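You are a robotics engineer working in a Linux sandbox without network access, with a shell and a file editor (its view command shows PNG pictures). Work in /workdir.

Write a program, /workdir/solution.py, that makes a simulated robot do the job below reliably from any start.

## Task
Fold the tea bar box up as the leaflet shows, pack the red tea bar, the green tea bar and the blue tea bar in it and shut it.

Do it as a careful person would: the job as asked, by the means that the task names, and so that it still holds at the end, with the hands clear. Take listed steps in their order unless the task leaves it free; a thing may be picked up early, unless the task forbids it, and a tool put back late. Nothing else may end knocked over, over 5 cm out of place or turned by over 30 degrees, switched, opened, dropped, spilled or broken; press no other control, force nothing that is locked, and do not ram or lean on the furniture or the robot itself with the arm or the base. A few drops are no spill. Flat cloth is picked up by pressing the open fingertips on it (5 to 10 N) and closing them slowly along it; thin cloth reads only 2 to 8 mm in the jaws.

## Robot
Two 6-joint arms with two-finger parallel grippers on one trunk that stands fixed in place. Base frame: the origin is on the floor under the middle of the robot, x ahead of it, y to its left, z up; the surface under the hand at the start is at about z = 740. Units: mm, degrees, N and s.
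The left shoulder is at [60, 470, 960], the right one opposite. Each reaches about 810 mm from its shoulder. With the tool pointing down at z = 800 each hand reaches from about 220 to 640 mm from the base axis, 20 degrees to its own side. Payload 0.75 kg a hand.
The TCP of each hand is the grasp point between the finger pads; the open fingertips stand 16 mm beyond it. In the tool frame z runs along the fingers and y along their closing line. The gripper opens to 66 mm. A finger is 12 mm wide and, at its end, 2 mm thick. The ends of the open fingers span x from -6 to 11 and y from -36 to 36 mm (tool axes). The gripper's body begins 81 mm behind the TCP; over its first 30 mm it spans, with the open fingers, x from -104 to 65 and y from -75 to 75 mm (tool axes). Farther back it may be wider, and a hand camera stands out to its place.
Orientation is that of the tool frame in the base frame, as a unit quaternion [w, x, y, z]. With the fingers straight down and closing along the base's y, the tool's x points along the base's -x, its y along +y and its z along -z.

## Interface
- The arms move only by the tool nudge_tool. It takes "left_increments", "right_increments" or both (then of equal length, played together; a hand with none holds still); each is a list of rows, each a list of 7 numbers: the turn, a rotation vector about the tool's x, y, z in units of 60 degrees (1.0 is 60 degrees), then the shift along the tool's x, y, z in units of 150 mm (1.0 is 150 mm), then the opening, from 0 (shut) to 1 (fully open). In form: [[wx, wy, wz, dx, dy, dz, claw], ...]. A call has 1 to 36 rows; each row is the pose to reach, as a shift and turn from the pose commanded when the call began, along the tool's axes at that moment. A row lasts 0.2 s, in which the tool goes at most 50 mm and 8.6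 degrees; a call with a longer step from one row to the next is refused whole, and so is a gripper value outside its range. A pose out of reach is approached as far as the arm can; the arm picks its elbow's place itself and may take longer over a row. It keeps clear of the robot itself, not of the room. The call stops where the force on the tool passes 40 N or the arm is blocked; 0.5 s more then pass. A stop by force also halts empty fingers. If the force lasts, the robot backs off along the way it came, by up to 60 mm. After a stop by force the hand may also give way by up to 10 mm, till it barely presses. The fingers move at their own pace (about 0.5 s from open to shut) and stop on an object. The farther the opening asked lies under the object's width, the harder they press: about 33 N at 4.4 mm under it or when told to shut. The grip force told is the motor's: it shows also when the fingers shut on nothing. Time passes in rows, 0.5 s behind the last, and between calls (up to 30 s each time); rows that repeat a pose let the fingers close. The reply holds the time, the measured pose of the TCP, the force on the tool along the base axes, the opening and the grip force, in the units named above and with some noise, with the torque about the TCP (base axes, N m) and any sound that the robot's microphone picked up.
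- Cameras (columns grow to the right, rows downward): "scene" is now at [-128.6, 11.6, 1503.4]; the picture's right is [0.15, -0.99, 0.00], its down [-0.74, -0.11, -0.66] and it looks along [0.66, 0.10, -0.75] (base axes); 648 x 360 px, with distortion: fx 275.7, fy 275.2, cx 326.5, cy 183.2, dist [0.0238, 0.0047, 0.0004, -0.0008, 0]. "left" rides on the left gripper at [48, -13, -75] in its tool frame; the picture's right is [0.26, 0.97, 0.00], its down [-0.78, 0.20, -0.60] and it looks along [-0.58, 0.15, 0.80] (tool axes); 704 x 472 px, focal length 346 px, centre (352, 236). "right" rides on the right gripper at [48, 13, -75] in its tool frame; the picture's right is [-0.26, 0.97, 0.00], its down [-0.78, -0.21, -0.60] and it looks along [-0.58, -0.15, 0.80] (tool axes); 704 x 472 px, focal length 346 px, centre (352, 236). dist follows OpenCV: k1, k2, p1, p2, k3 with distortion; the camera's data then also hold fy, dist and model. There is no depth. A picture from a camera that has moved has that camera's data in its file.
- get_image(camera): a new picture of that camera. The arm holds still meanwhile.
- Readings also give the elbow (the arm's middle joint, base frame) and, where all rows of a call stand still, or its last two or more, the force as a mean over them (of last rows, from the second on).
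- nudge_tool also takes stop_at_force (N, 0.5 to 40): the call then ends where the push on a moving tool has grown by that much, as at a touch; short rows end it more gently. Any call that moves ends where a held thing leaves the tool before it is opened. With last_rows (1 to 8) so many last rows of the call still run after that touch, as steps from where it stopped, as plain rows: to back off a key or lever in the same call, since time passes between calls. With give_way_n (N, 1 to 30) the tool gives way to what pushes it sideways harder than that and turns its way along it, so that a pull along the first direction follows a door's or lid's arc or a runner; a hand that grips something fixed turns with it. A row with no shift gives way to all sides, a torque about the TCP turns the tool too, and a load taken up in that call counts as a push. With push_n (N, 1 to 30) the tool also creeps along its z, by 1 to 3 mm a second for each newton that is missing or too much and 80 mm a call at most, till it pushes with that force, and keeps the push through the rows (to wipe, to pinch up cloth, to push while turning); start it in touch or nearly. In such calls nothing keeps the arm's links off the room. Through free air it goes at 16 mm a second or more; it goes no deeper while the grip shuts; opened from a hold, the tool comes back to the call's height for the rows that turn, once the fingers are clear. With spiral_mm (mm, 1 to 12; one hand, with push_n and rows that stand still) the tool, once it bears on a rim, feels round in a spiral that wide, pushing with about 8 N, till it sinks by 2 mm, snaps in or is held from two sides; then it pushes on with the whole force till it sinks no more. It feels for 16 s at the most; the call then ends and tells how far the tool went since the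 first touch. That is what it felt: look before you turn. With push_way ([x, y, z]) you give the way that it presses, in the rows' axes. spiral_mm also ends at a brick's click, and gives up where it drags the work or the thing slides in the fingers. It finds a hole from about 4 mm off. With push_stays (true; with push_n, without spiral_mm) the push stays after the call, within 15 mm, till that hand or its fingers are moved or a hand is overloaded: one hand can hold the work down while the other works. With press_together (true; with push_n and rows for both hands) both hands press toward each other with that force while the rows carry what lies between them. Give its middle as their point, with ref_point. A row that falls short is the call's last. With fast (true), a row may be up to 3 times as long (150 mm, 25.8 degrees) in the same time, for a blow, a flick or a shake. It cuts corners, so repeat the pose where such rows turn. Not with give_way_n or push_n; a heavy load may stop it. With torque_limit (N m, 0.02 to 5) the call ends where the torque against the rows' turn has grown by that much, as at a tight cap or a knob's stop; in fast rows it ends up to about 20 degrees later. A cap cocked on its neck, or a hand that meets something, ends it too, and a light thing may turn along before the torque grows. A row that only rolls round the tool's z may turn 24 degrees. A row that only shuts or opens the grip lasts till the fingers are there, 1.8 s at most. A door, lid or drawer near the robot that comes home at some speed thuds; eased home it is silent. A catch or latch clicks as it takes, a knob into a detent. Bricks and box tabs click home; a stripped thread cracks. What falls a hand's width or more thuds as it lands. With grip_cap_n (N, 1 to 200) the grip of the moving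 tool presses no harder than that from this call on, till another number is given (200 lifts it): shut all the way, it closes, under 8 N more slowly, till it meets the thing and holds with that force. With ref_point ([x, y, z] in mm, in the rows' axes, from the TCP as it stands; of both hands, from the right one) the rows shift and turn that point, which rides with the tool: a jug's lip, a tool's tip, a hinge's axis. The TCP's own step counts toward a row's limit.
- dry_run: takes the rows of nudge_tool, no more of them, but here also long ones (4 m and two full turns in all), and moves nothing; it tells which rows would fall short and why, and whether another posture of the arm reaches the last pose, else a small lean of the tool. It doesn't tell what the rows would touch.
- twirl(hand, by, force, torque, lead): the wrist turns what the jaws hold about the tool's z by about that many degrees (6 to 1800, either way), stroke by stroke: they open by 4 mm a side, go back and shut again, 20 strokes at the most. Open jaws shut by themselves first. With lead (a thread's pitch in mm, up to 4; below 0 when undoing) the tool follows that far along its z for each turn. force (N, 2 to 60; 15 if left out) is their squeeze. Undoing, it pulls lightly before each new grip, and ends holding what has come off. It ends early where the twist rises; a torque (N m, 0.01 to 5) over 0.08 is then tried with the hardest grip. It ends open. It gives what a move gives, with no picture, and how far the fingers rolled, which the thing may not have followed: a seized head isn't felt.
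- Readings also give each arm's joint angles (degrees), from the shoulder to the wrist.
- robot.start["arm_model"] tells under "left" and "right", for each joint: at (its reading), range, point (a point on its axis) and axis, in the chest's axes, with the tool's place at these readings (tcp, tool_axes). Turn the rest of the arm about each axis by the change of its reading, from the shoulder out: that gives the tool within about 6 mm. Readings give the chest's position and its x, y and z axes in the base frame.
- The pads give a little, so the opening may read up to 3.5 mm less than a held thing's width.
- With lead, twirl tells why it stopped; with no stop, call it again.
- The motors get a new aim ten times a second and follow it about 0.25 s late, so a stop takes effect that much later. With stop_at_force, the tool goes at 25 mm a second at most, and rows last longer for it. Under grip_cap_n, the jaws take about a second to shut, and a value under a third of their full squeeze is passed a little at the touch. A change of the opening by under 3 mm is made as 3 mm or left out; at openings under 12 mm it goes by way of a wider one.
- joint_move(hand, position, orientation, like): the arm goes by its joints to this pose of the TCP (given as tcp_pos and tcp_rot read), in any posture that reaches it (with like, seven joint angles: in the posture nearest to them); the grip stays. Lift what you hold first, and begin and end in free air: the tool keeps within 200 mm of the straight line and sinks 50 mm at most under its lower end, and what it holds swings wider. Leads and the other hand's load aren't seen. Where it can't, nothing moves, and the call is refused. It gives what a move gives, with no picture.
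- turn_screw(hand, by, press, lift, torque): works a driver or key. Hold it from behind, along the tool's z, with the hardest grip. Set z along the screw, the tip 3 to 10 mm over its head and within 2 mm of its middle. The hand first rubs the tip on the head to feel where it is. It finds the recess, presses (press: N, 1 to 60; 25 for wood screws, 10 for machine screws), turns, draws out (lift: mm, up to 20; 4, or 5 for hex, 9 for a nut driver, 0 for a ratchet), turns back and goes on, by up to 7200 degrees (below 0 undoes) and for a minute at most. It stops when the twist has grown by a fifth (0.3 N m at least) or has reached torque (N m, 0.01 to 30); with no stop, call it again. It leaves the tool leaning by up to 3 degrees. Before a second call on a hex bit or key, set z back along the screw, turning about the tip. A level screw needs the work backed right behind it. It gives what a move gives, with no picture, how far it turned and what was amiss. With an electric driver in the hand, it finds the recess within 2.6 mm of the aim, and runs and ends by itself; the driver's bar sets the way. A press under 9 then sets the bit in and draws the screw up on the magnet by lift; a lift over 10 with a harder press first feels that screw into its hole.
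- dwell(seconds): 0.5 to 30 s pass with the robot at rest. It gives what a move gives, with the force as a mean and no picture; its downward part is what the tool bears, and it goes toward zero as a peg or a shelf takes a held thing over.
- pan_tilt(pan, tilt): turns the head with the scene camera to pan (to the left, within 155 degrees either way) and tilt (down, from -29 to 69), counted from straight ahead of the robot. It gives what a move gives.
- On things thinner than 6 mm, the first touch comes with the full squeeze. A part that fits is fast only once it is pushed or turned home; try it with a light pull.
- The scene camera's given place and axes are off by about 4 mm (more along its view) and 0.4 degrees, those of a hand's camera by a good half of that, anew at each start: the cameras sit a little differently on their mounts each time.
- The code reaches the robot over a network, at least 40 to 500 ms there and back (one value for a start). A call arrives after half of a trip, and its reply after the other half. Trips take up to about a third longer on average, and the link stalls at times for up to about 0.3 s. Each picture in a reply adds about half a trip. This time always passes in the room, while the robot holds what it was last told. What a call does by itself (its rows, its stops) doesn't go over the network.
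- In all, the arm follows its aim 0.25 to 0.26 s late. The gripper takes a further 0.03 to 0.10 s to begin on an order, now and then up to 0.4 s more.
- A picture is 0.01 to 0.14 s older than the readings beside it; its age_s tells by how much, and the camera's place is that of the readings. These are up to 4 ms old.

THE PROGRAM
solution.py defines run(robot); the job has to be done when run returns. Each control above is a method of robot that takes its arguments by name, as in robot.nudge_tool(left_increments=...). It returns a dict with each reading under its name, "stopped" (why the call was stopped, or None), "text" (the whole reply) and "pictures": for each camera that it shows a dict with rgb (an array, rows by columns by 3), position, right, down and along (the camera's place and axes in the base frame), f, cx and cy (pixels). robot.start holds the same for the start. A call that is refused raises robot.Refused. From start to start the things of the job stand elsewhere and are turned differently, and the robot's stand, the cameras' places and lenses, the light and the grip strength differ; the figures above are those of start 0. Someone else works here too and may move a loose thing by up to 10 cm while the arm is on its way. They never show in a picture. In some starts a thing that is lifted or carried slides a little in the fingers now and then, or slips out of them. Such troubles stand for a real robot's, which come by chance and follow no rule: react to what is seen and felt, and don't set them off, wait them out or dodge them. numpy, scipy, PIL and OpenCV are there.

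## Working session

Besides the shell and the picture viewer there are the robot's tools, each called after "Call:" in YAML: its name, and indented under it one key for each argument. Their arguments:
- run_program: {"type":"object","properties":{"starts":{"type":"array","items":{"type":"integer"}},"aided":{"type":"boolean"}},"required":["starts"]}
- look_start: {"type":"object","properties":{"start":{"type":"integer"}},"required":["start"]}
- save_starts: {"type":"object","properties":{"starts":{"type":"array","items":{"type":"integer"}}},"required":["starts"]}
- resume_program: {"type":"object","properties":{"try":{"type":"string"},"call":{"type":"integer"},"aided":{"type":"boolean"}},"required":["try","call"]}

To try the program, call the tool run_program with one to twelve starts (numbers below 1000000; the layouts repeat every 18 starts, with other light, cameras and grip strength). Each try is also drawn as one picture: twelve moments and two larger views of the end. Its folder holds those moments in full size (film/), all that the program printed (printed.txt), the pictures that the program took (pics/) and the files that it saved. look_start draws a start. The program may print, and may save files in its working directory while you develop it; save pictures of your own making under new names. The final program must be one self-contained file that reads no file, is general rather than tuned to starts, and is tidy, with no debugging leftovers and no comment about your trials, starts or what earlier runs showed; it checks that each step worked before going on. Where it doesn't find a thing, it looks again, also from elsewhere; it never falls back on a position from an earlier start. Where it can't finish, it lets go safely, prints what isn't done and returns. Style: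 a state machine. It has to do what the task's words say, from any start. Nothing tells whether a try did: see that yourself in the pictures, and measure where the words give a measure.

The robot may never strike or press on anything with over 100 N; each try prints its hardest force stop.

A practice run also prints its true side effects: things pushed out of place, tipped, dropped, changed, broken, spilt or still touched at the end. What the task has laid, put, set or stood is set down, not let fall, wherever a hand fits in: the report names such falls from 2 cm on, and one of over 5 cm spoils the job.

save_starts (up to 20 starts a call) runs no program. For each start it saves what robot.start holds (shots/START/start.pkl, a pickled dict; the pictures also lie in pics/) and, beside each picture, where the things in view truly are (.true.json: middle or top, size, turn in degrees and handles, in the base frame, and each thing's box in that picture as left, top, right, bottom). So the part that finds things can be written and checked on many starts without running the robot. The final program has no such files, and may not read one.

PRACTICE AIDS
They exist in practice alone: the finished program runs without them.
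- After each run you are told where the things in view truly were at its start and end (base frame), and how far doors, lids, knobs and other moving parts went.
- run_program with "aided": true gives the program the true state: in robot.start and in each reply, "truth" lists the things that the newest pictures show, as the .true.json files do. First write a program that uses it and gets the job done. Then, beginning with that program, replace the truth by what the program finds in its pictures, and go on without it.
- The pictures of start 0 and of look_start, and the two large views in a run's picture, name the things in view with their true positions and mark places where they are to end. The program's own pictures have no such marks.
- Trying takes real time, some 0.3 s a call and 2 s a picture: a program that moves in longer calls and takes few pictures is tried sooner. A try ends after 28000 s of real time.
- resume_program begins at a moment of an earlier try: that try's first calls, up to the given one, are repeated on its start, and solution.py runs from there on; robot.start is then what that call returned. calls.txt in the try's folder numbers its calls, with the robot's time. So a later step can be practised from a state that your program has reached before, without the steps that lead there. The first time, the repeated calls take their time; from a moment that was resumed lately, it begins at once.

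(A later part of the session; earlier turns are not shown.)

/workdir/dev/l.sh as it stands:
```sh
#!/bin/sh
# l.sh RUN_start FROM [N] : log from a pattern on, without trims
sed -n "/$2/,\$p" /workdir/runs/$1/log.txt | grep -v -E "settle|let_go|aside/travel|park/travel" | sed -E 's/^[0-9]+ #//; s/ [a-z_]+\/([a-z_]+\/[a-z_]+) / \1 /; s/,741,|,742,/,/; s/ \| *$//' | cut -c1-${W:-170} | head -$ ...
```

```bash
cd /workdir; sed -n 1,150p dev/e3.py | cut -c1-260
```

```text
PARK={'left':Pose([280,380,1000],tool_axes(-Z,-X)),'right':Pose([300,-300,980],tool_axes(-Z,X))}
CLOSING={'left':-X,'right':X}
def kept(a): return max(0,.57*(a-11.4))
def way(a): return vec(cos(a),sin(a))
def leaning(closing,x=0,y=0):
    return tool_axes(-vec(np.tan(np.radians(x)),np.tan(np.radians(y)),1),closing)
def fingertip(point,normal,axes,opening=0.0,finger=0):
    middle=vec(2.5,finger*(opening/2+1),TIP); half=vec(6,1 if finger else opening/2+2,0)
    return Pose(point+normal*(abs(normal@axes)@half)-axes@middle,axes)
def jaws(frame,closing,out,z,tilt,w=0,outer=False,lean=0):
    """tool over a crease frame; one fingertip at (out, z); tilt>0 leans the hand to the inside"""
    sg=1 if (-frame.R[:,0])@closing>0 else -1
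    R=turn(-X*lean*np.sign(frame.R[1,1]))@tool_axes([sin(tilt),0,-cos(tilt)],-sg*X)
    return frame@Pose(vec(out,0,z+6*abs(sin(lean)))-R@vec(2.5,-sg*w/2 if outer else sg*w/2,TIP),R)
CAM=True
CHAIN=('front wall','wall top','inner wall')
BACK=('back wall','lid')
class Job:
    def __init__(s,robot,n=0):
        s.robot=Counted(robot); s.mover=Mover(s.robot); s.arms=s.mover.arms
        for h,o in zip(HANDS,OFF[n]): s.arms[h].offset=np.array(o)
        s.box=true_box(robot.start)
        if STATE:
            A,s.box.place,s.box.angles,s.robot.n=pickle.loads(STATE)
            for h in HANDS:
                d=A[h]; d['command']=Pose(*d['command']); s.arms[h].__dict__.update(d)
    def look(s,tag='look',cams='scene'):
        for c in cams.split():
            r=s.robot.get_image(camera=c); true_box(r,s.box)
        s.seen=r
        pickle.dump(({h:{k:(v.p,v.R) if k=='command' else v for k,v in a.__dict__.items() if k in('lag','way','opening','push','strain','aim','command','known')} for h,a in s.arms.items()},s.box.place,s.box.angles,s.robot.n),open(f'state{s.robot.n}.pkl','wb'))
        log(f"#{s.robot.n} {tag}",s.box.place,' '.join(f"{short(k)}={v:.0f}" for k,v in s.box.angles.items() if abs(v)>=2))
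    def over(s,h,above):
        m,a=s.mover,s.arms[h]
        try:
            Q=np.array([st.q for st in a.steps(between(a.target,above,40,8),[0]*99)]); smooth=hasattr(a,'known') and abs(np.diff(Q,axis=0)).max()<22 and abs(Q[:,4]).min()>12
        except Trouble: smooth=False
        if not smooth: m.jump(h,above); a.known=1; log('jump',h)
    def come(s,h,start,opening,up=60,frm=Z):
        m,a=s.mover,s.arms[h]; above=start.shifted(frm*up)
        if h=='left' and s.arms['right'].push.any() and up>20 and a.target.p[2]<900 and np.linalg.norm(a.target.p-above.p)>100: m.go(h,blend(a.target,above,.5).shifted(Y*45+Z*10),mm=45)
        s.over(h,above)
        near=start.shifted(frm*6)
        m.play(h,between(a.target,above,40,8)+between(above,near,25,8)+between(near,start,4,8),opening,free=True,grip_cap_n=200); m.settle(h,within=1.2)
    def land(s,h,pose,force,opening,up=60):
        m,a=s.mover,s.arms[h]
        s.come(h,pose.shifted(Z*5),opening,up)
        m.go(h,pose.shifted(-Z*3),mm=3)
        a.push=-Z*force*.8; m.go(h,pose,mm=3)
        for k in range(3):
            d=force-a.force[2]
            if abs(d)<4: break
            a.push=a.push-Z*d*.8; m.go(h,pose)
    def unload(s,h):
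        a=s.arms[h]; a.push=np.zeros(3); a.strain=np.zeros(6); s.mover.go(h,a.target.shifted(Z*1.5))
    def lift(s,h,up=70):
        a=s.arms[h]; a.push=np.zeros(3); a.strain=np.zeros(6); s.mover.go(h,a.target.shifted(Z*2),a.target.shifted(Z*up))
    def drag(s,goal):
        m=s.mover
        f={'left':lambda b:b.pose@fingertip(vec(0,183,CARD),Z,leaning(-X)),'right':lambda b:b.pose@fingertip(vec(0,-80,CARD),Z,leaning(X,0,-25))}
        for k in range(3):
            a=s.box.place
            if (abs(a-goal)<[7,9,2.5]).all(): return
            for h in HANDS: s.land(h,f[h](s.box),11,0)
            n=int(np.hypot(*(goal-a)[:2])/14+abs(goal-a)[2]/4)+2
            m.send({h:s.arms[h].steps([f[h](Box(*(a+(goal-a)*t))) for t in np.arange(1,n+1)/n],[0]*n) for h in HANDS}); report(s,'dragged',HANDS)
            for i in range(3):
                if max(np.linalg.norm(b.pose.p-b.target.p) for b in s.arms.values())<4: break
                for h in HANDS: m.stiffen(h,25)
                m.send({h:b.steps([b.target],[0]) for h,b in s.arms.items()})
            report(s,f'dragged {i}',HANDS)
            for h in HANDS: s.lift(h)
            s.box.place=goal; s.look('dragged')
    def aside(s,h):
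        a=s.arms[h]
        if a.push.any(): s.lift(h,80)
        s.mover.go(h,s.box.pose@Pose([0,a.side*230,150],leaning(CLOSING[h],0,a.side*10)),mm=45,free=True)
    def hold(s,h,point,lean,opening=0,force=24):
        a=s.arms[h]
        if a.push.any(): s.lift(h,80)
        s.land(h,s.box.pose@fingertip(vec(*point,CARD),Z,leaning(CLOSING[h],0,a.side*lean),opening),force,opening,80); report(s,'hold',[h])
    def lever(s,h,frame,closing,L,top,F,tilt=-6,w=66,up=60,sure=24):
        m,a=s.mover,s.arms[h]; out=frame.R[:,0]; z0=2*sin(-tilt); first=np.degrees(5/L)
        at=lambda t,o=0:jaws(frame,closing,L*cos(t)+o,z0+L*sin(t),tilt,w,True)
        def rise(t0,t1,P):
            T=np.linspace(t0,t1,int(max((t1-t0)/8,np.radians(t1-t0)*L/11))+2)
            m.play(h,[at(t) for t in T],pushes=[-P*cos(t)*out-Z*max(0,F*(sin(t)-.38)) for t in T])
        for k in range(3):
            s.land(h,at(0,6),14,w,up if k==0 else 12); p=a.push; P=F*1.2
            m.play(h,[at(0,4),at(0,2)]+[at(0)]*5+[at(first/2),at(first)],pushes=[p-out*P*f for f in(.4,.8,1,1)]+[p*f-out*P for f in(.7,.45,.2,0,0)]); report(s,'  pushed',[h])
            if a.force@out>F/4:
                P+=np.clip(F-a.force@out,-4,8)*1.2
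                rise(first,sure,P); report(s,f'levered {k}',[h])
            if a.force@out>F/4:
                rise(sure,top,P*.9); report(s,f'levered on',[h]); a.push=np.zeros(3); return at
            a.push=np.zeros(3); F*=1.12
            m.play(h,[at(sure,0),at(sure,L*(1-cos(sure))+6)])
        raise Trouble('lever')
    def force_path(s,h,poses,openings=None,chunk=3,within=2.5,limit=24,tag=None):
        m,a=s.mover,s.arms[h]; W=np.broadcast_to(a.opening if openings is None else openings,len(poses))
        for k in range(0,len(poses),chunk):
            stop=m.play(h,poses[k:k+chunk],W[k:k+chunk])
            if stop and 'held' in stop: m.play(h,poses[k:k+chunk][-1:],W[k:k+chunk][-1:])
            for i in range(3):
                if np.linalg.norm(a.pose@(TIP*Z)-a.target@(TIP*Z))<within or np.linalg.norm(a.force)>limit: break
                m.stiffen(h,limit); m.play(h,[a.target])
            if tag: report(s,f'{tag} {k} i{i}',[h])
    def arc(s,name,along,closing,length,final,F,tilt=-6,lean=0,w0=66,w1=22,tilt1=None):
        m,a=s.mover,s.arms['left']; frame=s.box.crease(name,along); top=38; th0=kept(top)-2
        at=s.lever('left',frame,closing,length,top,F,tilt,w=w0)
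        edge=lambda t:length*way(t)+1.5*way(t-90)+[0,1.5]
        low=lambda t:np.interp(t,[35,70],[edge(th0)[1]-2,9]); W=lambda t:np.interp(t,[40,105],[w0,w1])
        tl=lambda t:np.interp(t,[40,125],[tilt,tilt1 or tilt])
        tip=lambda t,pre:jaws(frame,closing,*(edge(t)-low(t)*way(max(t,86+tl(t)))-pre*way(max(t-90,0))),tl(t),W(t),True,np.interp(t,[40,110],[0,lean]))
        m.play('left',[at(top),at(top-8,5),at(top-18,8),tip(th0,-8),tip(th0,-6)]); report(s,f'dropped',['left'])
        T=np.linspace(th0,120,11)[1:]
        m.play('left',[tip(th0,0),tip(th0,5)]+[tip(t,np.interp(t,[60,120],[5,2])) for t in T],[w0]*3+[W(t) for t in T[:-1]]); report(s,f'arc 120',['left'])
        if final>120: s.force_path('left',[tip(t,0) for t in np.linspace(120,final,7)[1:]],w1,within=1.5,limit=26,tag='arc')
        a.strain=np.zeros(6); P=[tip(t,-2) for t in np.linspace(final,max(kept(final)+8,95),5)]
        m.play('left',P+between(P[-1],P[-1].shifted(Z*60+frame.R[:,0]*10),20,8)); s.box.angles[name]=kept(final); s.look()
    def ear(s,h,name,final,r=44,z=17):
        m,a=s.mover,s.arms[h]; panel=PANELS[name]; side=PANELS[panel.parent]
        inward,along=-side.outward,panel.outward; outer=-np.sign(CLOSING[h]@inward)
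        hinge=vec(side.hinge[0],panel.hinge[1],z)-inward*z*cos(s.box.angles[panel.parent]); R=leaning(CLOSING[h],0,along[1]*24)
        def at(b,w,finger,clear=0,r=r):
            n=along*sin(b)-inward*cos(b)
            return s.box.pose@fingertip(hinge+r*(along*cos(b)+inward*sin(b))+n*(1.5+clear),n,R,w,finger),w
        astride=lambda b,gap,clear=0:at(b,min(66,r*sin(b)-1.5*cos(b)+1.5+gap),-outer,clear)
        play=lambda P:m.play(h,[p for p,w in P+P[-1:]],[w for p,w in P[:1]+P])
        b0=s.box.angles[name]
        start=(at(min(b0,30),40,outer,8) if b0>0 else at(0,40,outer,10-58*sin(b0)))[0]
        s.come(h,start,40,55); first=np.clip(b0,0,30)
        play([(p,40) for p in between(start,at(first,40,outer)[0],15,8)]+[at(b,np.interp(b,[20,70],[40,22]),outer) for b in np.linspace(first,102,8)[1:]]+[at(102,w,outer,0,34) for w in(10,0)]); report(s,'ear 102',[h])
        play([at(84,w,-outer,0,34) for w in(0,14,28,42,56)]+[astride(b,np.interp(b,[90,130,final],[13,4,0])) for b in np.linspace(96,final,8)]+[astride(final,0)]); report(s,'ear squeezed',[h])
        P=[astride(b,np.interp(b,[110,final],[20,8]),3) for b in np.linspace(final,kept(final)-10,6)]
        play(P+[(p,P[-1][1]) for p in between(P[-1][0],P[-1][0].shifted(Z*70),35,8)]); s.box.angles[name]=kept(final); s.look()
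    def sides(s):
        s.aside('left'); s.hold('right',(0,-25),32,62,30)
        for side,al,cl in(('near side',-40,-X),('far side',40,-X)): s.arc(side,al,cl,45,159,18,lean=12)
    def ears(s):
        s.aside('right'); s.hold('left',(0,100),25,60)
        for name in('near front ear','far front ear'): s.ear('right',name,152)
        s.aside('left'); s.hold('right',(0,-104),8,60)
        for name in('near back ear','far back ear'): s.ear('left',name,172,40)
    def on(s,names,A,y,off=0):
        return (s.box.crease(names[0]).inverse()@(s.box.panel_pose(names[-1],dict(zip(names,A)))@vec(0,y,-off)))[[0,2]]
    def chain_path(s,keys,step=8):
        K=np.array(keys,float); phi=K.sum(1); P=np.linspace(phi[0],phi[-1],int(abs(phi[-1]-phi[0])/step)+2)
```

```bash
cd /workdir; for s in 1 5 8 12; do echo "== $s"; grep -E "SEE|!!|fold_up/follow|insist|fold_ear" runs/060_start$s/log.txt | awk '/STATE sides/{f=1} {print}' | sed -n '/sides/,$p' | cut -c1-150 | grep -vE "follow/insist.*w2[0-9]$" | head -48; done
```

```text
== 1
107 #70 SEE sides/hold_for [378.   57.5   0.8] err[-3.8  1.3  0.1]
120 #78 SEE sides/fold_up/check_fold [374.8  56.5   1.8] err[-3.8  0.7 -0.1] FS=6/7
!! sides: the far side stands at 6 degrees only
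140 #89 SEE sides/hold_for [374.7  56.5   2. ] err[-3.9  0.7  0. ] FS=6/7
152 #97 SEE sides/fold_up/check_fold [372.9  56.7   3.8] err[-2.7  1.1  0.1] FS=18/12
159 #100 sides/fold_up/follow L(60,40,33) e(11,4,6) F(5,-2,3) w22 | FS=117 
160 #101 fold_up/follow/insist L(56,40,31) e(8,4,4) F(5,0,0) w22 | FS=124 
161 #102 fold_up/follow/insist L(49,39,30) e(1,2,3) F(2,2,2) w22 | FS=133 
162 #103 fold_up/follow/insist L(49,39,30) e(1,2,3) F(1,5,5) w22 | 
163 #104 sides/fold_up/follow L(52,35,24) e(10,-1,8) F(5,4,19) w22 | FS=137 FBE=-4 
164 #105 fold_up/follow/insist L(51,35,22) e(9,-2,7) F(5,3,22) w22 | FS=140 FBE=-10 
165 #106 fold_up/follow/insist L(50,35,21) e(8,-2,6) F(9,0,20) w23 | FS=142 FBE=-15 
166 #107 fold_up/follow/insist L(49,35,20) e(7,-2,5) F(12,0,21) w23 | FS=145 FBE=-22 
169 #110 SEE sides/check_fold [374.3  57.5   4.2] err[-1.1  1.9  0.6] FS=89/82 FFE=-33 FBE=-19/-8
184 #120 SEE sides/fold_up/check_fold [372.6  56.9   3.6] err[-3.4  1.1  0.4] NS=8/10 FS=88/82 FFE=-33 FBE=-19/-8
190 #123 sides/fold_up/follow L(-52,31,30) e(-4,-5,3) F(-2,1,4) w22 | NS=130 
191 #124 fold_up/follow/insist L(-51,31,29) e(-2,-6,2) F(-3,1,4) w22 | NS=133 
192 #125 fold_up/follow/insist L(-50,31,29) e(-2,-5,2) F(-4,0,6) w22 | 
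193 #126 fold_up/follow/insist L(-51,33,28) e(-2,-4,1) F(-4,-3,4) w22 | 
195 #127 sides/fold_up/follow L(-48,33,26) e(-6,-4,11) F(-11,6,23) w23 | NS=138 NFE=-5 NBE=-5 
197 #130 SEE sides/check_fold [374.2  57.1   3. ] err[-3.8  1.7 -0. ] NS=79/78 FS=86/82 FFE=-33 FBE=-19/-8
!! sides: the near side stands at 79 degrees only
209 #137 SEE end [374.2  57.1   3. ] err[-3.5  1.7  0.2] NS=79 FS=86 FFE=-33 FBE=-19/-8
== 5
123 #77 SEE sides/hold_for [378.7  49.5   2.8] err[-4.3  1.9  0.4]
139 #87 SEE sides/fold_up/check_fold [377.3  49.8   3.8] err[-3.5  2.6  0.6] FS=0/5
!! sides: the far side stands at 0 degrees only
163 #100 SEE sides/hold_for [377.4  49.4   3.8] err[-3.6  2.   0.4] FS=0/5
177 #109 SEE sides/fold_up/check_fold [375.7  49.1   4.4] err[-3.7  2.7  0.1] FS=12/14
185 #112 sides/fold_up/follow L(60,41,37) e(12,4,10) F(4,-1,3) w23 | FS=114 
186 #113 fold_up/follow/insist L(53,40,31) e(4,3,4) F(5,0,3) w23 | FS=129 
187 #114 fold_up/follow/insist L(52,40,31) e(4,3,5) F(3,3,2) w23 | 
188 #115 fold_up/follow/insist L(53,38,30) e(4,1,3) F(2,5,5) w23 | 
190 #116 sides/fold_up/follow L(55,34,23) e(13,-2,8) F(6,3,16) w23 | FS=134 
191 #117 fold_up/follow/insist L(54,34,23) e(12,-2,8) F(8,3,16) w23 | 
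192 #118 fold_up/follow/insist L(53,34,22) e(11,-2,7) F(13,-1,17) w24 | FS=137 FBE=-4 
193 #119 fold_up/follow/insist L(52,34,22) e(10,-3,6) F(16,-3,18) w24 | FS=139 FBE=-9 
196 #122 SEE sides/check_fold [375.9  49.4   4.7] err[-2.9  3.   0.4] FS=89/80 FFE=-33 FBE=-18/-1
211 #131 SEE sides/fold_up/check_fold [377.9  48.4   4.2] err[-2.9  2.8  0.5] NS=10/12 FS=89/80 FFE=-33 FBE=-18/-1
218 #134 sides/fold_up/follow L(-52,32,32) e(-4,-5,5) F(-3,0,4) w22 | NS=131 
220 #135 fold_up/follow/insist L(-50,32,31) e(-2,-4,4) F(-3,-1,4) w22 | NS=134 
221 #136 fold_up/follow/insist L(-50,32,31) e(-2,-4,4) F(-5,1,8) w22 | 
222 #137 fold_up/follow/insist L(-50,32,30) e(-2,-4,3) F(-5,0,11) w22 | 
223 #138 sides/fold_up/follow L(-46,32,27) e(-5,-5,12) F(-10,9,25) w23 | NS=141 NFE=-10 NBE=-10 
226 #141 SEE sides/check_fold [377.8  47.7   3.9] err[-3.6  2.5  0.5] NS=81/80 NFE=-3/-4 NBE=-4/-4 FS=88/80 FFE=-33 FBE=-18/-1
240 #150 SEE front_ears/hold_for [376.7  47.6   3.5] err[-2.9  1.8  0.1] NS=81/80 NFE=-3 NBE=-4/-4 FS=88/80 FFE=-33/-1 FBE=-17/-1
243 #151 front_ears/fold_ear/approach R(-76,-112,17) e(3,2,1) F(0,-1,2) w50 | 
244 #152 fold_ear/approach/settle R(-78,-113,16) e(1,1,0) F(0,1,-0) w50 | box(379,46,741,3,0) 
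248 #153 front_ears/fold_ear R(-56,-72,11) e(-2,-2,-5) F(2,1,-1) w0 | NFE=97 
252 #154 front_ears/fold_ear R(-77,-34,15) e(0,0,-1) F(-1,-2,1) w24 | NS=89 NFE=153 
255 #155 front_ears/fold_ear R(-83,-93,83) e(0,2,-3) F(0,1,-1) w65 | NS=78 NFE=82 
255 #157 SEE front_ears/check_fold [375.7  47.2   3.2] err[-3.5  1.4 -0. ] NS=79/78 NFE=82/82 NBE=-4/-4 FS=88/80 FFE=-33 FBE=-17/-1
259 #158 front_ears/fold_ear/approach R(107,-118,14) e(2,-4,-2) F(-3,-2,0) w50 | 
260 #159 fold_ear/approach/settle R(105,-115,15) e(0,0,-1) F(-1,0,0) w50 | 
264 #160 front_ears/fold_ear R(51,-68,16) e(0,3,0) F(-3,-4,1) w0 | FS=78 FFE=101 
269 #161 front_ears/fold_ear R(78,-35,17) e(4,-1,1) F(1,0,1) w22 | FS=88 FFE=154 
271 #162 front_ears/fold_ear R(80,-93,84) e(-1,2,-2) F(0,-1,-2) w65 | FS=78 FFE=83 
271 #164 SEE front_ears/check_fold [376.   47.8   3.5] err[-3.2  1.8  0.3] NS=79/78 NFE=83 NBE=-4/-4 FS=86/78 FFE=86/83 FBE=-17/-1
284 #172 SEE back_ears/hold_for [375.5  48.1   3.6] err[-3.1  1.7  0.6] NS=79/78 NFE=83/81 NBE=-4 FS=86/78 FFE=86/83 FBE=-16/-1
287 #173 back_ears/fold_ear/approach L(89,107,18) e(-1,-4,2) F(-3,1,0) w50 | 
288 #174 fold_ear/approach/settle L(89,110,16) e(-2,-1,0) F(0,0,-0) w50 | 
289 #175 fold_ear/approach/settle L(91,110,17) e(0,-1,1) F(0,1,0) w50 | 
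293 #176 back_ears/fold_ear L(53,74,15) e(1,4,-1) F(-1,2,0) w0 | FS=80 FBE=97 
298 #177 back_ears/fold_ear L(85,35,16) e(1,4,0) F(-2,3,2) w8 | FS=86 FBE=172 
301 #178 back_ears/fold_ear L(81,88,88) e(-1,1,2) F(1,-1,-2) w61 | FS=78 FBE=94 
301 #180 SEE back_ears/check_fold [375.8  48.5   3.5] err[-3.2  2.1  0.4] NS=80/78 NFE=83/81 NBE=-4 FS=84/78 FFE=86/83 FBE=93/94
305 #181 back_ears/fold_ear/approach L(-79,111,16) e(1,0,0) F(-1,1,1) w50 | 
309 #182 back_ears/fold_ear L(-53,72,18) e(1,2,2) F(1,1,-1) w0 | NBE=98 
314 #183 back_ears/fold_ear L(-86,32,15) e(0,1,-1) F(0,3,1) w9 | NS=88 NBE=172 
316 #184 back_ears/fold_ear L(-84,87,86) e(-1,1,0) F(0,0,-1) w61 | NS=78 NBE=93 
316 #186 SEE back_ears/check_fold [375.1  48.    3.6] err[-3.5  1.8  0.5] NS=79/78 NFE=83/81 NBE=93/93 FS=84/78 FFE=86/83 FBE=93
328 #193 SEE front_wall/hold_for [373.3  48.    3.1] err[-3.1  2.   0.4] NS=79/78 NFE=83/81 NBE=93/93 FS=83/78 FFE=86/83 FBE=93/94
== 8
128 #79 SEE sides/hold_for [379.3  55.7   0.6] err[ 5.1  0.7 -0.1]
141 #87 SEE sides/fold_up/check_fold [378.   54.7   0.8] err[ 4.4 -0.5 -0.4] FS=5/4
!! sides: the far side stands at 5 degrees only
162 #99 SEE sides/hold_for [378.3  55.2   1. ] err[ 4.9  0.6 -0.1] FS=5/4
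175 #107 SEE sides/fold_up/check_fold [376.8  54.7   2.3] err[ 5.6 -0.7 -0.1] FS=18/13
182 #110 sides/fold_up/follow L(58,44,31) e(10,7,4) F(4,-1,4) w23 | FS=121 
183 #111 fold_up/follow/insist L(55,43,30) e(6,7,3) F(3,4,1) w23 | FS=126 
184 #112 fold_up/follow/insist L(49,37,30) e(1,0,3) F(3,4,3) w23 | FS=134 
185 #113 fold_up/follow/insist L(49,35,29) e(1,-2,3) F(1,4,6) w23 | 
186 #114 sides/fold_up/follow L(50,32,23) e(8,-4,8) F(4,3,15) w22 | FS=142 FBE=-14 
188 #115 fold_up/follow/insist L(49,32,21) e(7,-4,6) F(6,-1,15) w23 | FS=145 FBE=-24 
188 #116 fold_up/follow/insist L(47,33,20) e(6,-4,5) F(8,-1,15) w24 | FS=148 FBE=-31 
190 #117 fold_up/follow/insist L(45,33,18) e(4,-3,3) F(13,-5,12) w24 | FS=152 FBE=-47 
192 #120 SEE sides/check_fold [375.6  55.4   2.6] err[ 5.2  0.  -0.3] FS=90/86 FFE=-33 FBE=-28/-29
207 #130 SEE sides/fold_up/check_fold [376.3  55.8   2.3] err[ 5.3  0.4 -0.1] NS=9/8 FS=90/86 FFE=-33 FBE=-28/-29
214 #133 sides/fold_up/follow L(-56,33,29) e(-8,-4,2) F(-4,1,4) w22 | NS=125 
215 #134 fold_up/follow/insist L(-54,32,28) e(-6,-4,1) F(-8,4,10) w23 | NS=128 
216 #135 fold_up/follow/insist L(-54,32,28) e(-6,-4,1) F(-9,1,10) w23 | 
217 #136 fold_up/follow/insist L(-53,32,28) e(-5,-5,1) F(-11,3,11) w23 | 
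218 #137 sides/fold_up/follow L(-47,31,24) e(-5,-5,9) F(-15,9,27) w24 | NS=139 NFE=-6 NBE=-6 box(375,52,741,0,0) 
221 #140 SEE sides/check_fold [380.2  53.7   0.2] err[ 4.8  1.3 -0.2] NS=77/76 FS=89/86 FFE=-33 FBE=-29/-29
!! sides: the near side stands at 77 degrees only
233 #147 SEE end [380.2  53.7   0.2] err[5.2 2.  0.2] NS=77 FS=89 FFE=-33 FBE=-29/-29
== 12
126 #74 SEE sides/hold_for [387.   51.3  -1.8] err[0.8 0.3 0.1]
!! sides: the left hand can't reach [494.  85. 771.]
146 #85 SEE sides/hold_for [387.4  51.9  -1.7] err[ 0.2  0.3 -0. ]
!! sides: the left hand can't reach [495.  85. 771.]
156 #91 SEE end [387.4  51.9  -1.7] err[ 0.4  0.2 -0. ]
```

```bash
cd /workdir; sed -n 150,200p dev/e3.py | cut -c1-280; grep -l "levered" runs/*/log.txt runs/*/printed.txt 2>/dev/null | tail -30 | xargs grep -H -E "WT=|FW=" | grep -E "pushed|levered|dropped|front" | cut -c1-220 | tail -40
```

```text
        K=np.array(keys,float); phi=K.sum(1); P=np.linspace(phi[0],phi[-1],int(abs(phi[-1]-phi[0])/step)+2)
        return [vec(*(np.interp(p,phi,K[:,j]) for j in range(K.shape[1]))) for p in P]
    def front(s):
        s.lift('right',80); s.mover.go('right',s.box.pose@Pose([-47,-190,110],leaning(Y,0,-30)),mm=45,free=True); s.hold('left',(0,30),38); s.look()
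    def roll(s,closing=Y,along=-47,tilt=-38):
        m,a=s.mover,s.arms['right']; frame=s.box.crease('front wall',along); A0=vec(12,3,3)
        at=s.lever('right',frame,closing,96.9,42,13,-14,w=30); m.play('right',[at(42),at(34,8),at(24,12)]); s.look('front levered'); A0=vec(*(s.box.angles[k] for k in CHAIN))
        low0=min(s.on(CHAIN,A0,-168.5)[1]-3,12)
        def behind(A,pre,w=0):
            phi=A.sum(); low=np.interp(phi,[A0.sum(),60],[low0,16])
            p=s.on(CHAIN,A,-168.5)-low*way(max(phi,115+tilt))+(2-pre)*way(max(phi-90,0))
            return jaws(frame,closing,*p,tilt,w)
        m.go('right',behind(A0,-7),mm=12)
        A1=np.maximum(A0,0)+[92,7,4]; A1[0]=92
        P=s.chain_path([A0,A1],9)
        W=[np.interp(A.sum(),[85,110],[0,66]) for A in P]
        m.play('right',[behind(A0,0)]+[behind(A,np.interp(A.sum(),[40,80],[5,2]),w) for A,w in zip(P[:6],W)],[0]+W[:6]); report(s,f'raised {P[5]}',HANDS)
        m.play('right',[behind(A,np.interp(A.sum(),[40,80],[5,2]),w) for A,w in zip(P[6:],W[6:])],W[6:]); report(s,f'raised {P[-1]}',['right'])
        def straddle(A):
            phi=A.sum(); i=s.on(CHAIN,A,-123.4-np.interp(phi,[130,205],[31,38]),1)
            t=np.interp(phi,[130,184,212],[tilt,-22,0]); w=min(66,(1.5+np.interp(phi,[150,180],[30,0])-i[0])/cos(t))
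            return jaws(frame,closing,*i,t,w),w
        P=[straddle(A) for A in s.chain_path([A1,(92,50,42),(90,68,57)],7)[1:]]
        s.force_path('right',[p for p,w in P],[w for p,w in P],within=2.5,chunk=4,tag='roll')
        shut=lambda w,z,t=2:jaws(frame,closing,1.5-w,z,t,w)
        K=[(39,20),(37,14),(34,9),(32,6)]
        s.force_path('right',[shut(*k) for k in K],[k[0] for k in K],within=1.5,chunk=2,limit=16,tag='deep')
        a.strain=np.zeros(6)
        m.play('right',[shut(w,8) for w in(29,26,23,20,17,14,10,10)],[29,26,23,20,14,8,0,0],grip_cap_n=200); m.play('right',[shut(10,8)]*2); report(s,'squeezed',HANDS)
        a.push=-Z*10; m.play('right',[shut(10,6),shut(10,4),shut(10,3),shut(10,3),shut(10,3)],0,grip_cap_n=7); report(s,'pulled down',HANDS)
        a.push=np.zeros(3); m.play('right',[shut(12,4)]*3+[shut(16,z) for z in(10,30,60,90)],22,grip_cap_n=200); s.look('rolled','right scene')
    def seat(s):
        m,a=s.mover,s.arms['right']; s.lift('right',70); s.aside('left')
        p=s.box.pose@fingertip(vec(0,-67.5,50),Z,leaning(X,0,-8),66)
        s.come('right',p.shifted(Z*4),66,30)
        m.go('right',p.shifted(-Z*4),mm=3); report(s,'touch',['right'])
        for f in(10,20,30):
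            a.push=-Z*f; m.go('right',p.shifted(-Z*2)); report(s,f'seat {f}',['right'])
        s.lift('right',50); s.look('seated','right scene')
    def tow(s,goal):
        m=s.mover; s.aside('left'); f=lambda b:b.pose@fingertip(vec(0,-40,CARD),Z,leaning(X,0,-10),66)
        a=s.box.place; s.land('right',f(s.box),14,66,80)
        m.play('right',[f(Box(*(a+(goal-a)*t))) for t in np.linspace(0,1,8)[1:]]); s.lift('right',80); s.box.place=goal; s.look('towed')
    def lid_flaps(s):
        s.hold('right',(0,144),28,62,30)
        for name,al in(('near wing',-25),('far wing',25)): s.arc(name,al,-X,37,178,19,lean=14)
        s.flap()
    def flap(s): s.arc('flap',0,Y,37,120,19,-5,tilt1=-20)
    def lift_lid(s,total=62):
        m,a=s.mover,s.arms['left']; s.aside('left'); s.hold('right',(0,-22),12,30,26)
        def at(A):
runs/044_start4/log.txt:439 #264 levered 1: WT=83 IW=96 NS=90 NBE=92 FS=90 FBE=94 | box [-0.  -0.6  2. ] yaw -2 | l tip [-44.3 225.8  39.2] e [32.4  3.8 10.2] F [-1.1 -0.5 -1.2] w 65.7 
runs/044_start4/log.txt:448 #270   pushed: WT=83 IW=96 NS=90 NBE=92 FS=90 FBE=94 | box [-0.  -0.6  2. ] yaw -2 | l tip [-77.6 223.2   5.1] e [8.6 1.2 0.9] F [-6.2  1.5  2.8] w 66.0 
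runs/044_start4/log.txt:451 #272 levered 2: WT=83 IW=96 NS=90 NBE=92 FS=90 FBE=94 | box [-0.  -0.6  2. ] yaw -2 | l tip [-48.3 225.2  38.6] e [28.3  3.2  9.7] F [-0.   0.3 -1.5] w 65.7 
runs/045_start4/log.txt:419 #251   pushed: WT=83 IW=96 NS=90 NBE=92 FS=90 FBE=94 | box [-0.  -0.6  2. ] yaw 0 | l tip [-89.2 216.7   4.6] e [-3.  -0.8  0.9] F [-13.4   4.5  18.3] w 66.0 
runs/045_start4/log.txt:422 #252 levered 0: WT=83 IW=96 NS=90 NBE=92 FS=90 FBE=94 | box [-0.  -0.6  2. ] yaw 0 | l tip [-55.4 221.   34.3] e [21.3  3.5  5.9] F [-0.7 -0.2 -1. ] w 65.7 
runs/045_start4/log.txt:430 #258   pushed: WT=83 IW=96 NS=90 NBE=92 FS=90 FBE=94 | box [-0.  -0.6  2. ] yaw 0 | l tip [-91.3 216.9   4.4] e [-5.1 -0.6  0.7] F [-17.1   5.3  22.7] w 66.0 
runs/045_start4/log.txt:433 #259 levered 1: WT=83 IW=96 NS=90 NBE=92 FS=90 FBE=94 | box [-0.  -0.6  2. ] yaw -1 | l tip [-56.3 221.8  34.9] e [20.4  4.3  6.5] F [ 0.3 -0.1 -2.2] w 65.7 
runs/045_start4/log.txt:441 #264   pushed: WT=83 IW=96 NS=90 NBE=92 FS=90 FBE=94 | box [-0.  -0.6  2. ] yaw -1 | l tip [-89.1 216.    4.5] e [-2.9 -1.5  0.8] F [-13.6   3.1  19. ] w 66.0 
runs/045_start4/log.txt:444 #265 levered 2: WT=83 IW=96 NS=90 NBE=92 FS=90 FBE=94 | box [-0.  -0.6  2. ] yaw -1 | l tip [-55.6 221.7  34.5] e [21.1  4.2  6.1] F [ 0.  -0.5 -0.9] w 65.7 
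runs/047_start4/log.txt:422 #252   pushed: WT=83 IW=96 NS=90 NBE=92 NWing=4 FS=90 FBE=94 | box [-0.  -0.6  2. ] yaw -1 | l tip [-82.5 210.3   7. ] e [ 3.3 -0.2 -1.7] F [-12.    0.2  -3.9] w 66.0 
runs/047_start4/log.txt:424 #253 levered 0: WT=83 IW=96 NS=90 NBE=92 NWing=69 FS=90 FBE=94 | box [ 1.1 -2.6  2. ] yaw -2 | l tip [-52.5 211.4  41.1] e [24.2  0.9 12.7] F [-7.8  1.   5.9] w 66.0 
runs/047_start4/log.txt:426 #254 dropped: WT=83 IW=96 NS=90 NBE=92 NWing=35 FS=90 FBE=94 | box [ 1.1 -2.6  2. ] yaw -2 | l tip [-91.4 210.    6.5] e [-1.4 -0.5 -0.1] F [-0.   0.9  0.8] w 65.7 
runs/047_start4/log.txt:454 #272   pushed: FW=89 WT=83 IW=96 NS=90 NBE=92 NWing=98 FS=90 | box [-0.8  0.3  2. ] yaw 1 | l tip [ 83.4 210.4   4.9] e [-2.5 -0.1 -3.6] F [16.4  0.1 -2.2] w 66.0 
runs/047_start4/log.txt:456 #273 levered 0: FW=89 WT=83 IW=96 NS=90 NBE=92 NWing=98 FS=90 FWing=35 | box [-1.9  1.3  2. ] yaw 1 | l tip [ 73.3 212.4  26.2] e [-3.4  1.9 -2.1] F [14.6  1.2  1. ] w 66.0 
runs/047_start4/log.txt:458 #274 dropped: FW=89 WT=83 IW=96 NS=90 NBE=92 NWing=98 FS=90 FWing=13 | box [-1.9  1.3  2. ] yaw 1 | l tip [ 90.9 207.9   8.9] e [ 0.8 -2.6  2.4] F [ 3.  -2.1 -0.8] w 65.8 
runs/047_start4/log.txt:486 #290   pushed: FW=89 WT=83 IW=96 F=5 NS=90 NWing=98 FS=90 FWing=99 | box [-0.   0.2  2. ] yaw -0 | l tip [  2.7 271.9   8.9] e [ 0.2 -2.7 -0.8] F [-1.2 14.6 -2.4] w 26.6 
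runs/047_start4/log.txt:488 #291 levered 0: FW=89 WT=83 IW=96 NS=90 NWing=98 FS=90 FWing=99 | box [-0.   0.2  2. ] yaw -0 | l tip [ -9.3 231.8  38.2] e [-11.8 -33.6   8.7] F [ 0.6  0.1 -1.6] w 23.9 
runs/047_start4/log.txt:496 #296   pushed: FW=89 WT=83 IW=96 F=6 NS=90 NWing=98 FS=90 FWing=99 | box [-0.   0.2  2. ] yaw -0 | l tip [  1.9 271.5   8.7] e [-0.6 -3.1 -1. ] F [ 0.4 14.2 -2.1] w 26.9 
runs/047_start4/log.txt:499 #297 levered 1: FW=89 WT=83 IW=96 F=47 NS=90 NWing=98 FS=90 FWing=99 | box [ 0.  -0.8  2. ] yaw -0 | l tip [ -3.4 233.3  45. ] e [ -5.9 -32.1  15.5] F [-0.5  0.9  0.5] w 23.8 
runs/047_start4/log.txt:510 #304   pushed: FW=89 WT=83 IW=96 F=53 NS=90 NWing=98 FS=90 FWing=99 | box [ 0.  -0.8  2. ] yaw -0 | l tip [ -7.4 249.9  13.7] e [ -9.9 -24.7   4. ] F [-0.6  0.7 -2.4] w 24.0 
runs/048_start4/log.txt:486 #291   pushed: FW=89 WT=83 IW=96 F=6 NS=90 NWing=98 FS=90 FWing=99 | box [ 0.  -0.8  2. ] yaw -0 | l tip [  2.  264.2   9.3] e [-0.5 -4.1  0.2] F [ 0.5 21.5 -2.2] w 40.4 
runs/048_start4/log.txt:488 #292 levered 0: FW=89 WT=83 IW=96 F=9 NS=90 NWing=98 FS=90 FWing=99 | box [ 0.  -0.8  2. ] yaw -0 | l tip [  1.5 264.1  11. ] e [-1.  -1.3 -8.1] F [ 3.2 19.6  0.1] w 39.7 
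runs/048_start4/log.txt:490 #293 levered on: FW=89 WT=83 IW=96 NS=90 NWing=98 FS=90 FWing=99 | box [ 0.  -0.8  2. ] yaw 1 | l tip [-19.5 234.9  15.2] e [-22.  -25.9 -11.7] F [-2.5 -1.4 -1.4] w 36.0 
runs/048_start4/log.txt:492 #294 dropped: FW=89 WT=83 IW=96 NS=90 NWing=98 FS=90 FWing=99 | box [ 0.  -0.8  2. ] yaw 1 | l tip [  1.3 273.3   5.6] e [-1.2  1.1 -0.3] F [-1.4 -0.1  1.5] w 36.0 
runs/048_start4/log.txt:529 #314   pushed: FW=89 WT=83 IW=96 NS=90 NBE=92 NWing=98 FS=90 FWing=99 | box [0.7 1.2 1. ] yaw 0 | l tip [ -3.3 227.3  15.3] e [ -5.8 -11.8   3.3] F [ 1.2 -0.8 -2.2] w 24.7 
runs/048_start4/log.txt:538 #320   pushed: FW=89 WT=83 IW=96 NS=90 NBE=92 NWing=98 FS=90 FWing=99 | box [0.7 1.2 1. ] yaw 0 | l tip [ -5.3 225.8  15. ] e [ -7.8 -13.3   3. ] F [ 0.4 -0.2 -2. ] w 24.7 
runs/048_start4/log.txt:549 #327   pushed: FW=89 WT=83 IW=96 NS=90 NBE=92 NWing=98 FS=90 FWing=99 | box [0.7 1.2 1. ] yaw 0 | l tip [ -5.7 222.7  16.2] e [ -8.2 -16.4   4.2] F [ 0.7 -0.3 -2. ] w 24.7 
runs/049_start4/log.txt:498 #298   pushed: WT=83 IW=96 F=5 NS=90 NBE=92 NWing=98 FS=90 FBE=94 FWing=99 | box [-0.9 -2.8  2. ] yaw -0 | l tip [  0.1 249.3   6.8] e [-2.4 -3.7 -1.1] F [-1.3 16.  -2.8] w 66.1 
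runs/049_start4/log.txt:499 #299 levered 0: WT=83 IW=96 F=23 NS=90 NBE=92 NWing=98 FS=90 FBE=94 FWing=99 | box [ 0.2 -3.8  2. ] yaw -0 | l tip [  0.3 245.8  18.4] e [-2.2 -4.3  0.4] F [-1.7 17.4  0.7] w 66.1 
runs/049_start4/log.txt:501 #300 levered on: WT=83 IW=96 F=28 NS=90 NBE=92 NWing=98 FS=90 FBE=94 FWing=99 | box [ 0.2 -3.8  2. ] yaw -0 | l tip [  0.3 244.4  21.3] e [-2.2 -1.1 -4.4] F [-0.  13.1  1.3] w 66.0 
runs/049_start4/log.txt:503 #301 dropped: WT=83 IW=96 F=9 NS=90 NBE=92 NWing=98 FS=90 FBE=94 FWing=99 | box [ 0.2 -3.8  2. ] yaw -0 | l tip [  1.4 258.5   5.7] e [-1.1  0.9  0.8] F [-2.1  1.5  1.8] w 66.0 
runs/049_start4/log.txt:545 #325   pushed: FW=89 WT=83 IW=96 BW=4 L=3 F=92 NS=90 NBE=92 NWing=98 FS=90 FBE=94 FWing=99 | box [1.2 0.9 1. ] yaw 1 | l tip [  0.5 230.9  15.7] e [-2.  -8.2  3.7] F [ 1.7  1.7 -1.5] w 23.3 
runs/049_start4/log.txt:555 #331   pushed: FW=89 WT=83 IW=96 BW=2 L=2 F=85 NS=90 NBE=92 NWing=98 FS=90 FBE=94 FWing=99 | box [1.2 0.9 1. ] yaw 1 | l tip [  2.8 234.   14.7] e [ 0.3 -5.1  2.7] F [ 3.2  2.6 -2.4] w 25.4 
runs/049_start4/log.txt:557 #332 levered 1: FW=89 WT=83 IW=96 BW=15 L=11 F=82 NS=90 NBE=92 NWing=98 FS=90 FBE=94 FWing=99 | box [1.2 0.9 1. ] yaw 1 | l tip [ -6.6 209.3  58.2] e [ -9.1 -24.6   8.1] F [-0.   0.7 -2.4] w 2
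runs/049_start4/log.txt:567 #338   pushed: FW=89 WT=83 IW=96 BW=3 L=3 F=86 NS=90 NBE=92 NWing=98 FS=90 FBE=94 FWing=99 | box [1.2 0.9 1. ] yaw 1 | l tip [  2.8 234.   15.5] e [ 0.3 -5.1  3.5] F [ 2.  4. -2.] w 24.3 
runs/049_start4/log.txt:569 #339 levered 2: FW=89 WT=83 IW=96 BW=15 L=11 F=82 NS=90 NBE=92 NWing=98 FS=90 FBE=94 FWing=99 | box [1.2 0.9 1. ] yaw 1 | l tip [ -8.8 208.5  58.1] e [-11.3 -25.4   8. ] F [ 0.3  0.5 -2.7] w 2
runs/052_start4/log.txt:496 #296   pushed: WT=83 IW=96 F=5 NS=90 NBE=92 NWing=98 FS=90 FBE=94 FWing=99 | box [ 0.  -0.8  2. ] yaw -0 | l tip [  0.9 250.7   7.2] e [-1.6 -2.3 -0.8] F [-0.1 16.1 -3. ] w 66.1 
runs/052_start4/log.txt:497 #297 levered 0: WT=83 IW=96 F=23 NS=90 NBE=92 NWing=98 FS=90 FBE=94 FWing=99 | box [ 0.1 -1.8  2. ] yaw -0 | l tip [  1.3 247.6  18.4] e [-1.2 -2.5  0.4] F [-0.8 17.7  0.4] w 66.1 
runs/052_start4/log.txt:499 #298 levered on: WT=83 IW=96 F=30 NS=90 NBE=92 NWing=98 FS=90 FBE=94 FWing=99 | box [ 0.1 -1.8  2. ] yaw -0 | l tip [  1.3 245.8  22.4] e [-1.2  0.3 -3.3] F [-1.1 13.7  2.6] w 66.0 
runs/052_start4/log.txt:501 #299 dropped: WT=83 IW=96 F=10 NS=90 NBE=92 NWing=98 FS=90 FBE=94 FWing=99 | box [ 0.1 -1.8  2. ] yaw -0 | l tip [  0.9 259.    3.7] e [-1.6  1.4 -1.2] F [-0.2  1.   0.6] w 66.0 
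```

```bash
cd /workdir; W=170 dev/l.sh 060_start5 "STATE front_wall" 30; ls runs/060_start5/*.pkl runs/060_start3/*.pkl; cat dev/fake2.py | cut -c1-220
```

```text
186 STATE front_wall
187 release/lift R(-1,-107,79) e(-2,-1,-6) F(0,0,-2) w60
189 press/approach L(1,34,10) e(1,2,0) F(-1,1,2) w0
190 hold_for/press L(2,34,4) e(2,2,-1) F(4,-4,15) w0 | box(377,45,3,0) 
191 hold_for/press L(2,34,4) e(2,3,-2) F(4,-6,19) w0
192 hold_for/press L(2,34,3) e(2,3,-2) F(2,-4,24) w0
193 SEE front_wall/hold_for [373.3  48.    3.1] err[-3.1  2.   0.4] NS=79/78 NFE=83/81 NBE=93/93 FS=83/78 FFE=86/83 FBE=93/94
194 press/approach L(3,34,3) e(2,3,-2) F(0,-1,26) w0 R(-42,-163,9) e(2,-3,0) F(0,1,1) w30
196 lever/press L(3,34,3) e(1,3,-2) F(2,-1,24) w0 R(-43,-157,4) e(2,3,0) F(4,2,8) w29
197 lever/press L(3,34,3) e(2,3,-2) F(3,-3,24) w0 R(-43,-157,4) e(2,3,0) F(1,2,16) w29
198 raise_front/lever L(3,34,3) e(1,3,-2) F(1,7,28) w0 R(-43,-152,7) e(1,2,-2) F(-1,-12,-2) w32 | FW=2 
199 lever/rise L(3,34,3) e(1,3,-2) F(0,6,28) w0 R(-44,-136,53) e(1,10,8) F(1,-7,0) w30 | FW=14 WT=19 IW=14 
200 lever/rise L(3,34,3) e(2,3,-2) F(1,2,25) w0 R(-55,-114,71) e(-10,15,2) F(0,-2,-1) w30 | FW=0 WT=3 IW=-1 
201 front_wall/raise_front L(3,35,3) e(2,3,-2) F(3,-3,26) w0 R(-43,-157,44) e(1,0,1) F(0,1,1) w30
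203 SEE front_wall/raise_front [372.5  48.1   2.9] err[-3.3  1.9  0.1] WT=3/3 IW=3/-1 NS=79/78 NFE=83/81 NBE=93/93 FS=83/78 FFE=86/83 FBE=93/94
!! front_wall: the front wall still lies flat
209 STATE front_wall
211 press/approach L(0,33,12) e(0,1,1) F(0,1,1) w0
212 hold_for/press L(1,33,4) e(1,1,-2) F(2,-5,17) w0 | box(376,47,3,0) 
213 hold_for/press L(0,33,4) e(0,1,-2) F(2,-3,22) w0
214 SEE front_wall/hold_for [372.2  48.4   2.9] err[-3.2  1.6  0.1] WT=2/3 IW=2 NS=79/78 NFE=83/81 NBE=93/93 FS=83/78 FFE=86/83 FBE=93/94
215 press/approach L(1,32,4) e(0,1,-2) F(1,-2,22) w0 R(-42,-159,10) e(2,1,0) F(1,2,0) w30
216 lever/press L(1,32,4) e(0,1,-2) F(2,-2,21) w0 R(-45,-160,4) e(0,0,0) F(0,0,11) w29
217 raise_front/lever L(1,33,4) e(0,1,-2) F(0,5,23) w0 R(-46,-151,7) e(-2,3,-2) F(1,-11,-1) w31 | WT=5 
218 lever/rise L(1,33,4) e(0,1,-2) F(0,6,22) w0 R(-46,-132,51) e(-1,14,5) F(2,-5,-1) w30 | FW=18 WT=19 IW=12 
219 raise_front/lever L(1,33,4) e(0,1,-2) F(-1,0,24) w0 R(-46,-158,44) e(-1,2,0) F(2,3,-1) w30 | FW=3 WT=5 IW=0 
220 press/approach L(1,33,4) e(0,1,-2) F(1,0,23) w0 R(-44,-159,10) e(0,1,0) F(-1,1,2) w30
221 lever/press L(1,33,4) e(0,1,-2) F(1,0,22) w0 R(-44,-159,4) e(1,1,0) F(0,0,13) w29 | FW=2 
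222 raise_front/lever L(1,33,3) e(0,1,-2) F(-1,9,24) w0 R(-44,-147,11) e(0,7,2) F(-1,-10,0) w31 | FW=4 WT=9 IW=3 
223 lever/rise L(1,32,4) e(0,0,-1) F(0,8,22) w0 R(-55,-121,49) e(-10,25,6) F(1,-2,-2) w30 | FW=30 WT=15 IW=8 
runs/060_start3/seen.pkl
runs/060_start3/state148.pkl
runs/060_start3/state167.pkl
runs/060_start3/state18.pkl
runs/060_start3/state191.pkl
runs/060_start3/state220.pkl
runs/060_start3/state245.pkl
runs/060_start3/state39.pkl
runs/060_start3/state77.pkl
runs/060_start3/state98.pkl
runs/060_start5/seen.pkl
runs/060_start5/state141.pkl
runs/060_start5/state164.pkl
runs/060_start5/state18.pkl
runs/060_start5/state186.pkl
runs/060_start5/state19.pkl
runs/060_start5/state209.pkl
runs/060_start5/state235.pkl
runs/060_start5/state73.pkl
runs/060_start5/state93.pkl
"""offline: perfect tracking and sight; reports reach and clearances"""
import pickle,sys,os,json
os.chdir('/tmp')
exec(''.join(open(f'/workdir/src/{f}.py').read() for f in('a_motion','b_things','c_vision','d_hands','e_job')))
src=open('/workdir/dev/exp.py').read(); exec(src[src.index('from scipy.spatial import cKDTree'):src.index('CLEAR={}')])
np.set_printoptions(precision=0,suppress=True)
def panel_points(box,st=7):
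    out=[]; P=box.panel_poses()
    for k,p in PANELS.items():
        if k not in G:
            o=np.array(p.outline); g=np.stack(np.meshgrid(np.arange(o[:,0].min(),o[:,0].max()+1,st),np.arange(o[:,1].min(),o[:,1].max()+1,st)),-1).reshape(-1,2)
            g=g[[cv2.pointPolygonTest(o.astype('f4'),(float(a),float(b)),False)>=0 for a,b in g]]
            e=np.concatenate([np.linspace(a,b,int(np.linalg.norm(a-b)/st)+2) for a,b in zip(o,np.roll(o,1,0))]); g=np.r_[g,e]; G[k]=np.c_[g,np.full(len(g),1.5)]
        out.append(P[k]@G[k])
    return np.concatenate(out)
G={}; W={}; ROWS=[0,0]
LIM=dict(hands=20,table=20,platform=14,box=10,wrist=14,elbow=25,roll=8,leaf=5,tips=3)
def where():
    f=sys._getframe(2); out=[]
    while f:
        if f.f_code.co_name not in('play','go','fsend','run','<module>'): out.append(f.f_code.co_name)
        f=f.f_back
    return '/'.join(out[::-1])
def fsend(self,steps,**o):
    n=max(map(len,steps.values())); w=where(); bp=panel_points(job.box); bp=bp[bp[:,2]>748]; tree=cKDTree(bp) if len(bp) else None
    ROWS[0]+=1; ROWS[1]+=len(next(iter(self.within_limits({h:p+p[-1:]*(n-len(p)) for h,p in steps.items()},o.get('fast')).values())))
    for k in range(1,n):
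        cur={h:steps[h][min(k,len(steps[h])-1)] if h in steps else Step(a.aim,0,0,a.opening) for h,a in self.arms.items()}
        P={h:hand_points(a,a.forward(cur[h].q+a.offset),cur[h].opening,cur[h].q+a.offset) for h,a in self.arms.items()}
        B=np.concatenate([P[h][0][P[h][1]:] for h in steps]); F=np.concatenate([P[h][0][:P[h][1]] for h in steps])
        L=B[(abs(B[:,1]-200)<220)&(B[:,2]<1010)]
        v=dict(hands=cKDTree(P['left'][0]).query(P['right'][0],distance_upper_bound=60)[0].min(),table=B[:,2].min()-740,platform=np.hypot(np.maximum(B[:,0]-165,0),np.maximum(B[:,2]-850,0)).min(),
           box=tree.query(B,distance_upper_bound=60)[0].min() if tree else 99,wrist=min(cur[h].q[4] for h in steps),elbow=min(cur[h].q[2] for h in steps),roll=min(175-abs(cur[h].q[5]) for h in steps),
           leaf=((job.room or 600)+.51*(L[:,2]-740)-L[:,0]).min(initial=99),tips=tree.query(F,distance_upper_bound=60)[0].min() if tree and o.get('fast') else 99)
        for key,x in v.items():
            if x<LIM[key]: W.setdefault(w,{})[key]=min(W.get(w,{}).get(key,99),round(x))
    for h in steps:
        a=self.arms[h]; a.aim,a.way,a.command,a.opening=steps[h][-1]; a.q=a.aim.copy(); a.force=-a.push; a.width=max(a.opening,37.5 if 'take' in w or 'put_in' in w else 0)
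    self.clicks=2; return True
def fjump(self,h,pose):
    a=self.arms[h]; a.aim=a.inverse(pose,Arm.EASY); a.q=a.aim.copy(); a.command=pose; a.adrift=False
Mover.send=fsend; Mover.jump=fjump; Mover.note=lambda s,r:None
def scene():
    v=View(Camera(None),S['pictures']['scene']); v.camera.mount[:]=0
    t=v.masks['table']|v.masks['card']|(v.masks['dark']&(painted(v.light.shape,[v.pixels(np.array([[225,-400,740],[720,-400,740],[720,400,740],[225,400,740]]))])>0))
    for b in BARS0: t|=cv2.dilate(v.cover(b),np.ones((9,9)))>0
    for b in [*BARS.values(),job.box]: t&=v.cover(b)==0
    v.masks['table']=t; return v
Eyes.look=lambda s,n: scene() if n=='scene' else None
Eyes.find_blank=lambda s:(job.box,View(Camera(None),S['pictures']['scene']))
Eyes.calibrate=lambda *a:None
Eyes.inspect=lambda s,*a:[scene()]
Eyes.find_bar=lambda s,c,v:BARS[c]
adjust=lambda *a:99
_put=Job.put_in
def put(s,bar):
    _put(s,bar); bar.place[:]=*(s.box.pose@vec(SLOTS[bar.colour],4,0))[:2],90
Job.put_in=put
_dp=Hands.drag_path; DP=[0]
def dp(s,h,t,spots,goal,o):
    DP[0]=t,goal; return _dp(s,h,t,spots,goal,o)
Hands.drag_path=dp
_slide=Hands.drag
def slide(s,paths,*a):
    t,goal=DP[0]; p=t.place.copy(); _slide(s,paths,*a); t.place[:]=goal; N.append(f'{t.colour}{len(paths)}{p}>{goal}')
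    if t.colour!='card':
        for o in BARS.values():
            if o is not t:
                d=min(cKDTree(o.pose@o.shape.points).query(lying(q)@t.shape.points)[0].min() for q in np.linspace(p,goal,20))
                if d<22: N.append(f'(gap {d:.0f})')
Hands.drag=slide
class R:
    Refused=KeyError
    def __getattr__(s,k): return lambda **a:s.start
for n in map(int,sys.argv[2:]):
    S=R.start=pickle.load(open(f'/workdir/shots/{n}/start.pkl','rb')); T=json.load(open(f'/workdir/shots/{n}/pics/000_scene.true.json'))['things']
    B=[t for t in T if t['name']=='tea bar']; BARS={c:Bar(c,[*t['centre'][:2],t['yaw']]) for c,t in zip(SLOTS,B)}; BARS0=[Bar('red',b.place) for b in BARS.values()]
    job=Job(R()); job.box=Box([*T[0]['centre'][:2],T[0]['yaw']]); W.clear(); N=[]; ROWS[:]=0,0
    if sys.argv[1]!='all': setattr(job,sys.argv[1],lambda:'done')
    print('==',n,end=' '); job.run(); print(' room',job.room,ROWS,*N)
    for k,v in W.items(): print('    ',k,v)
```

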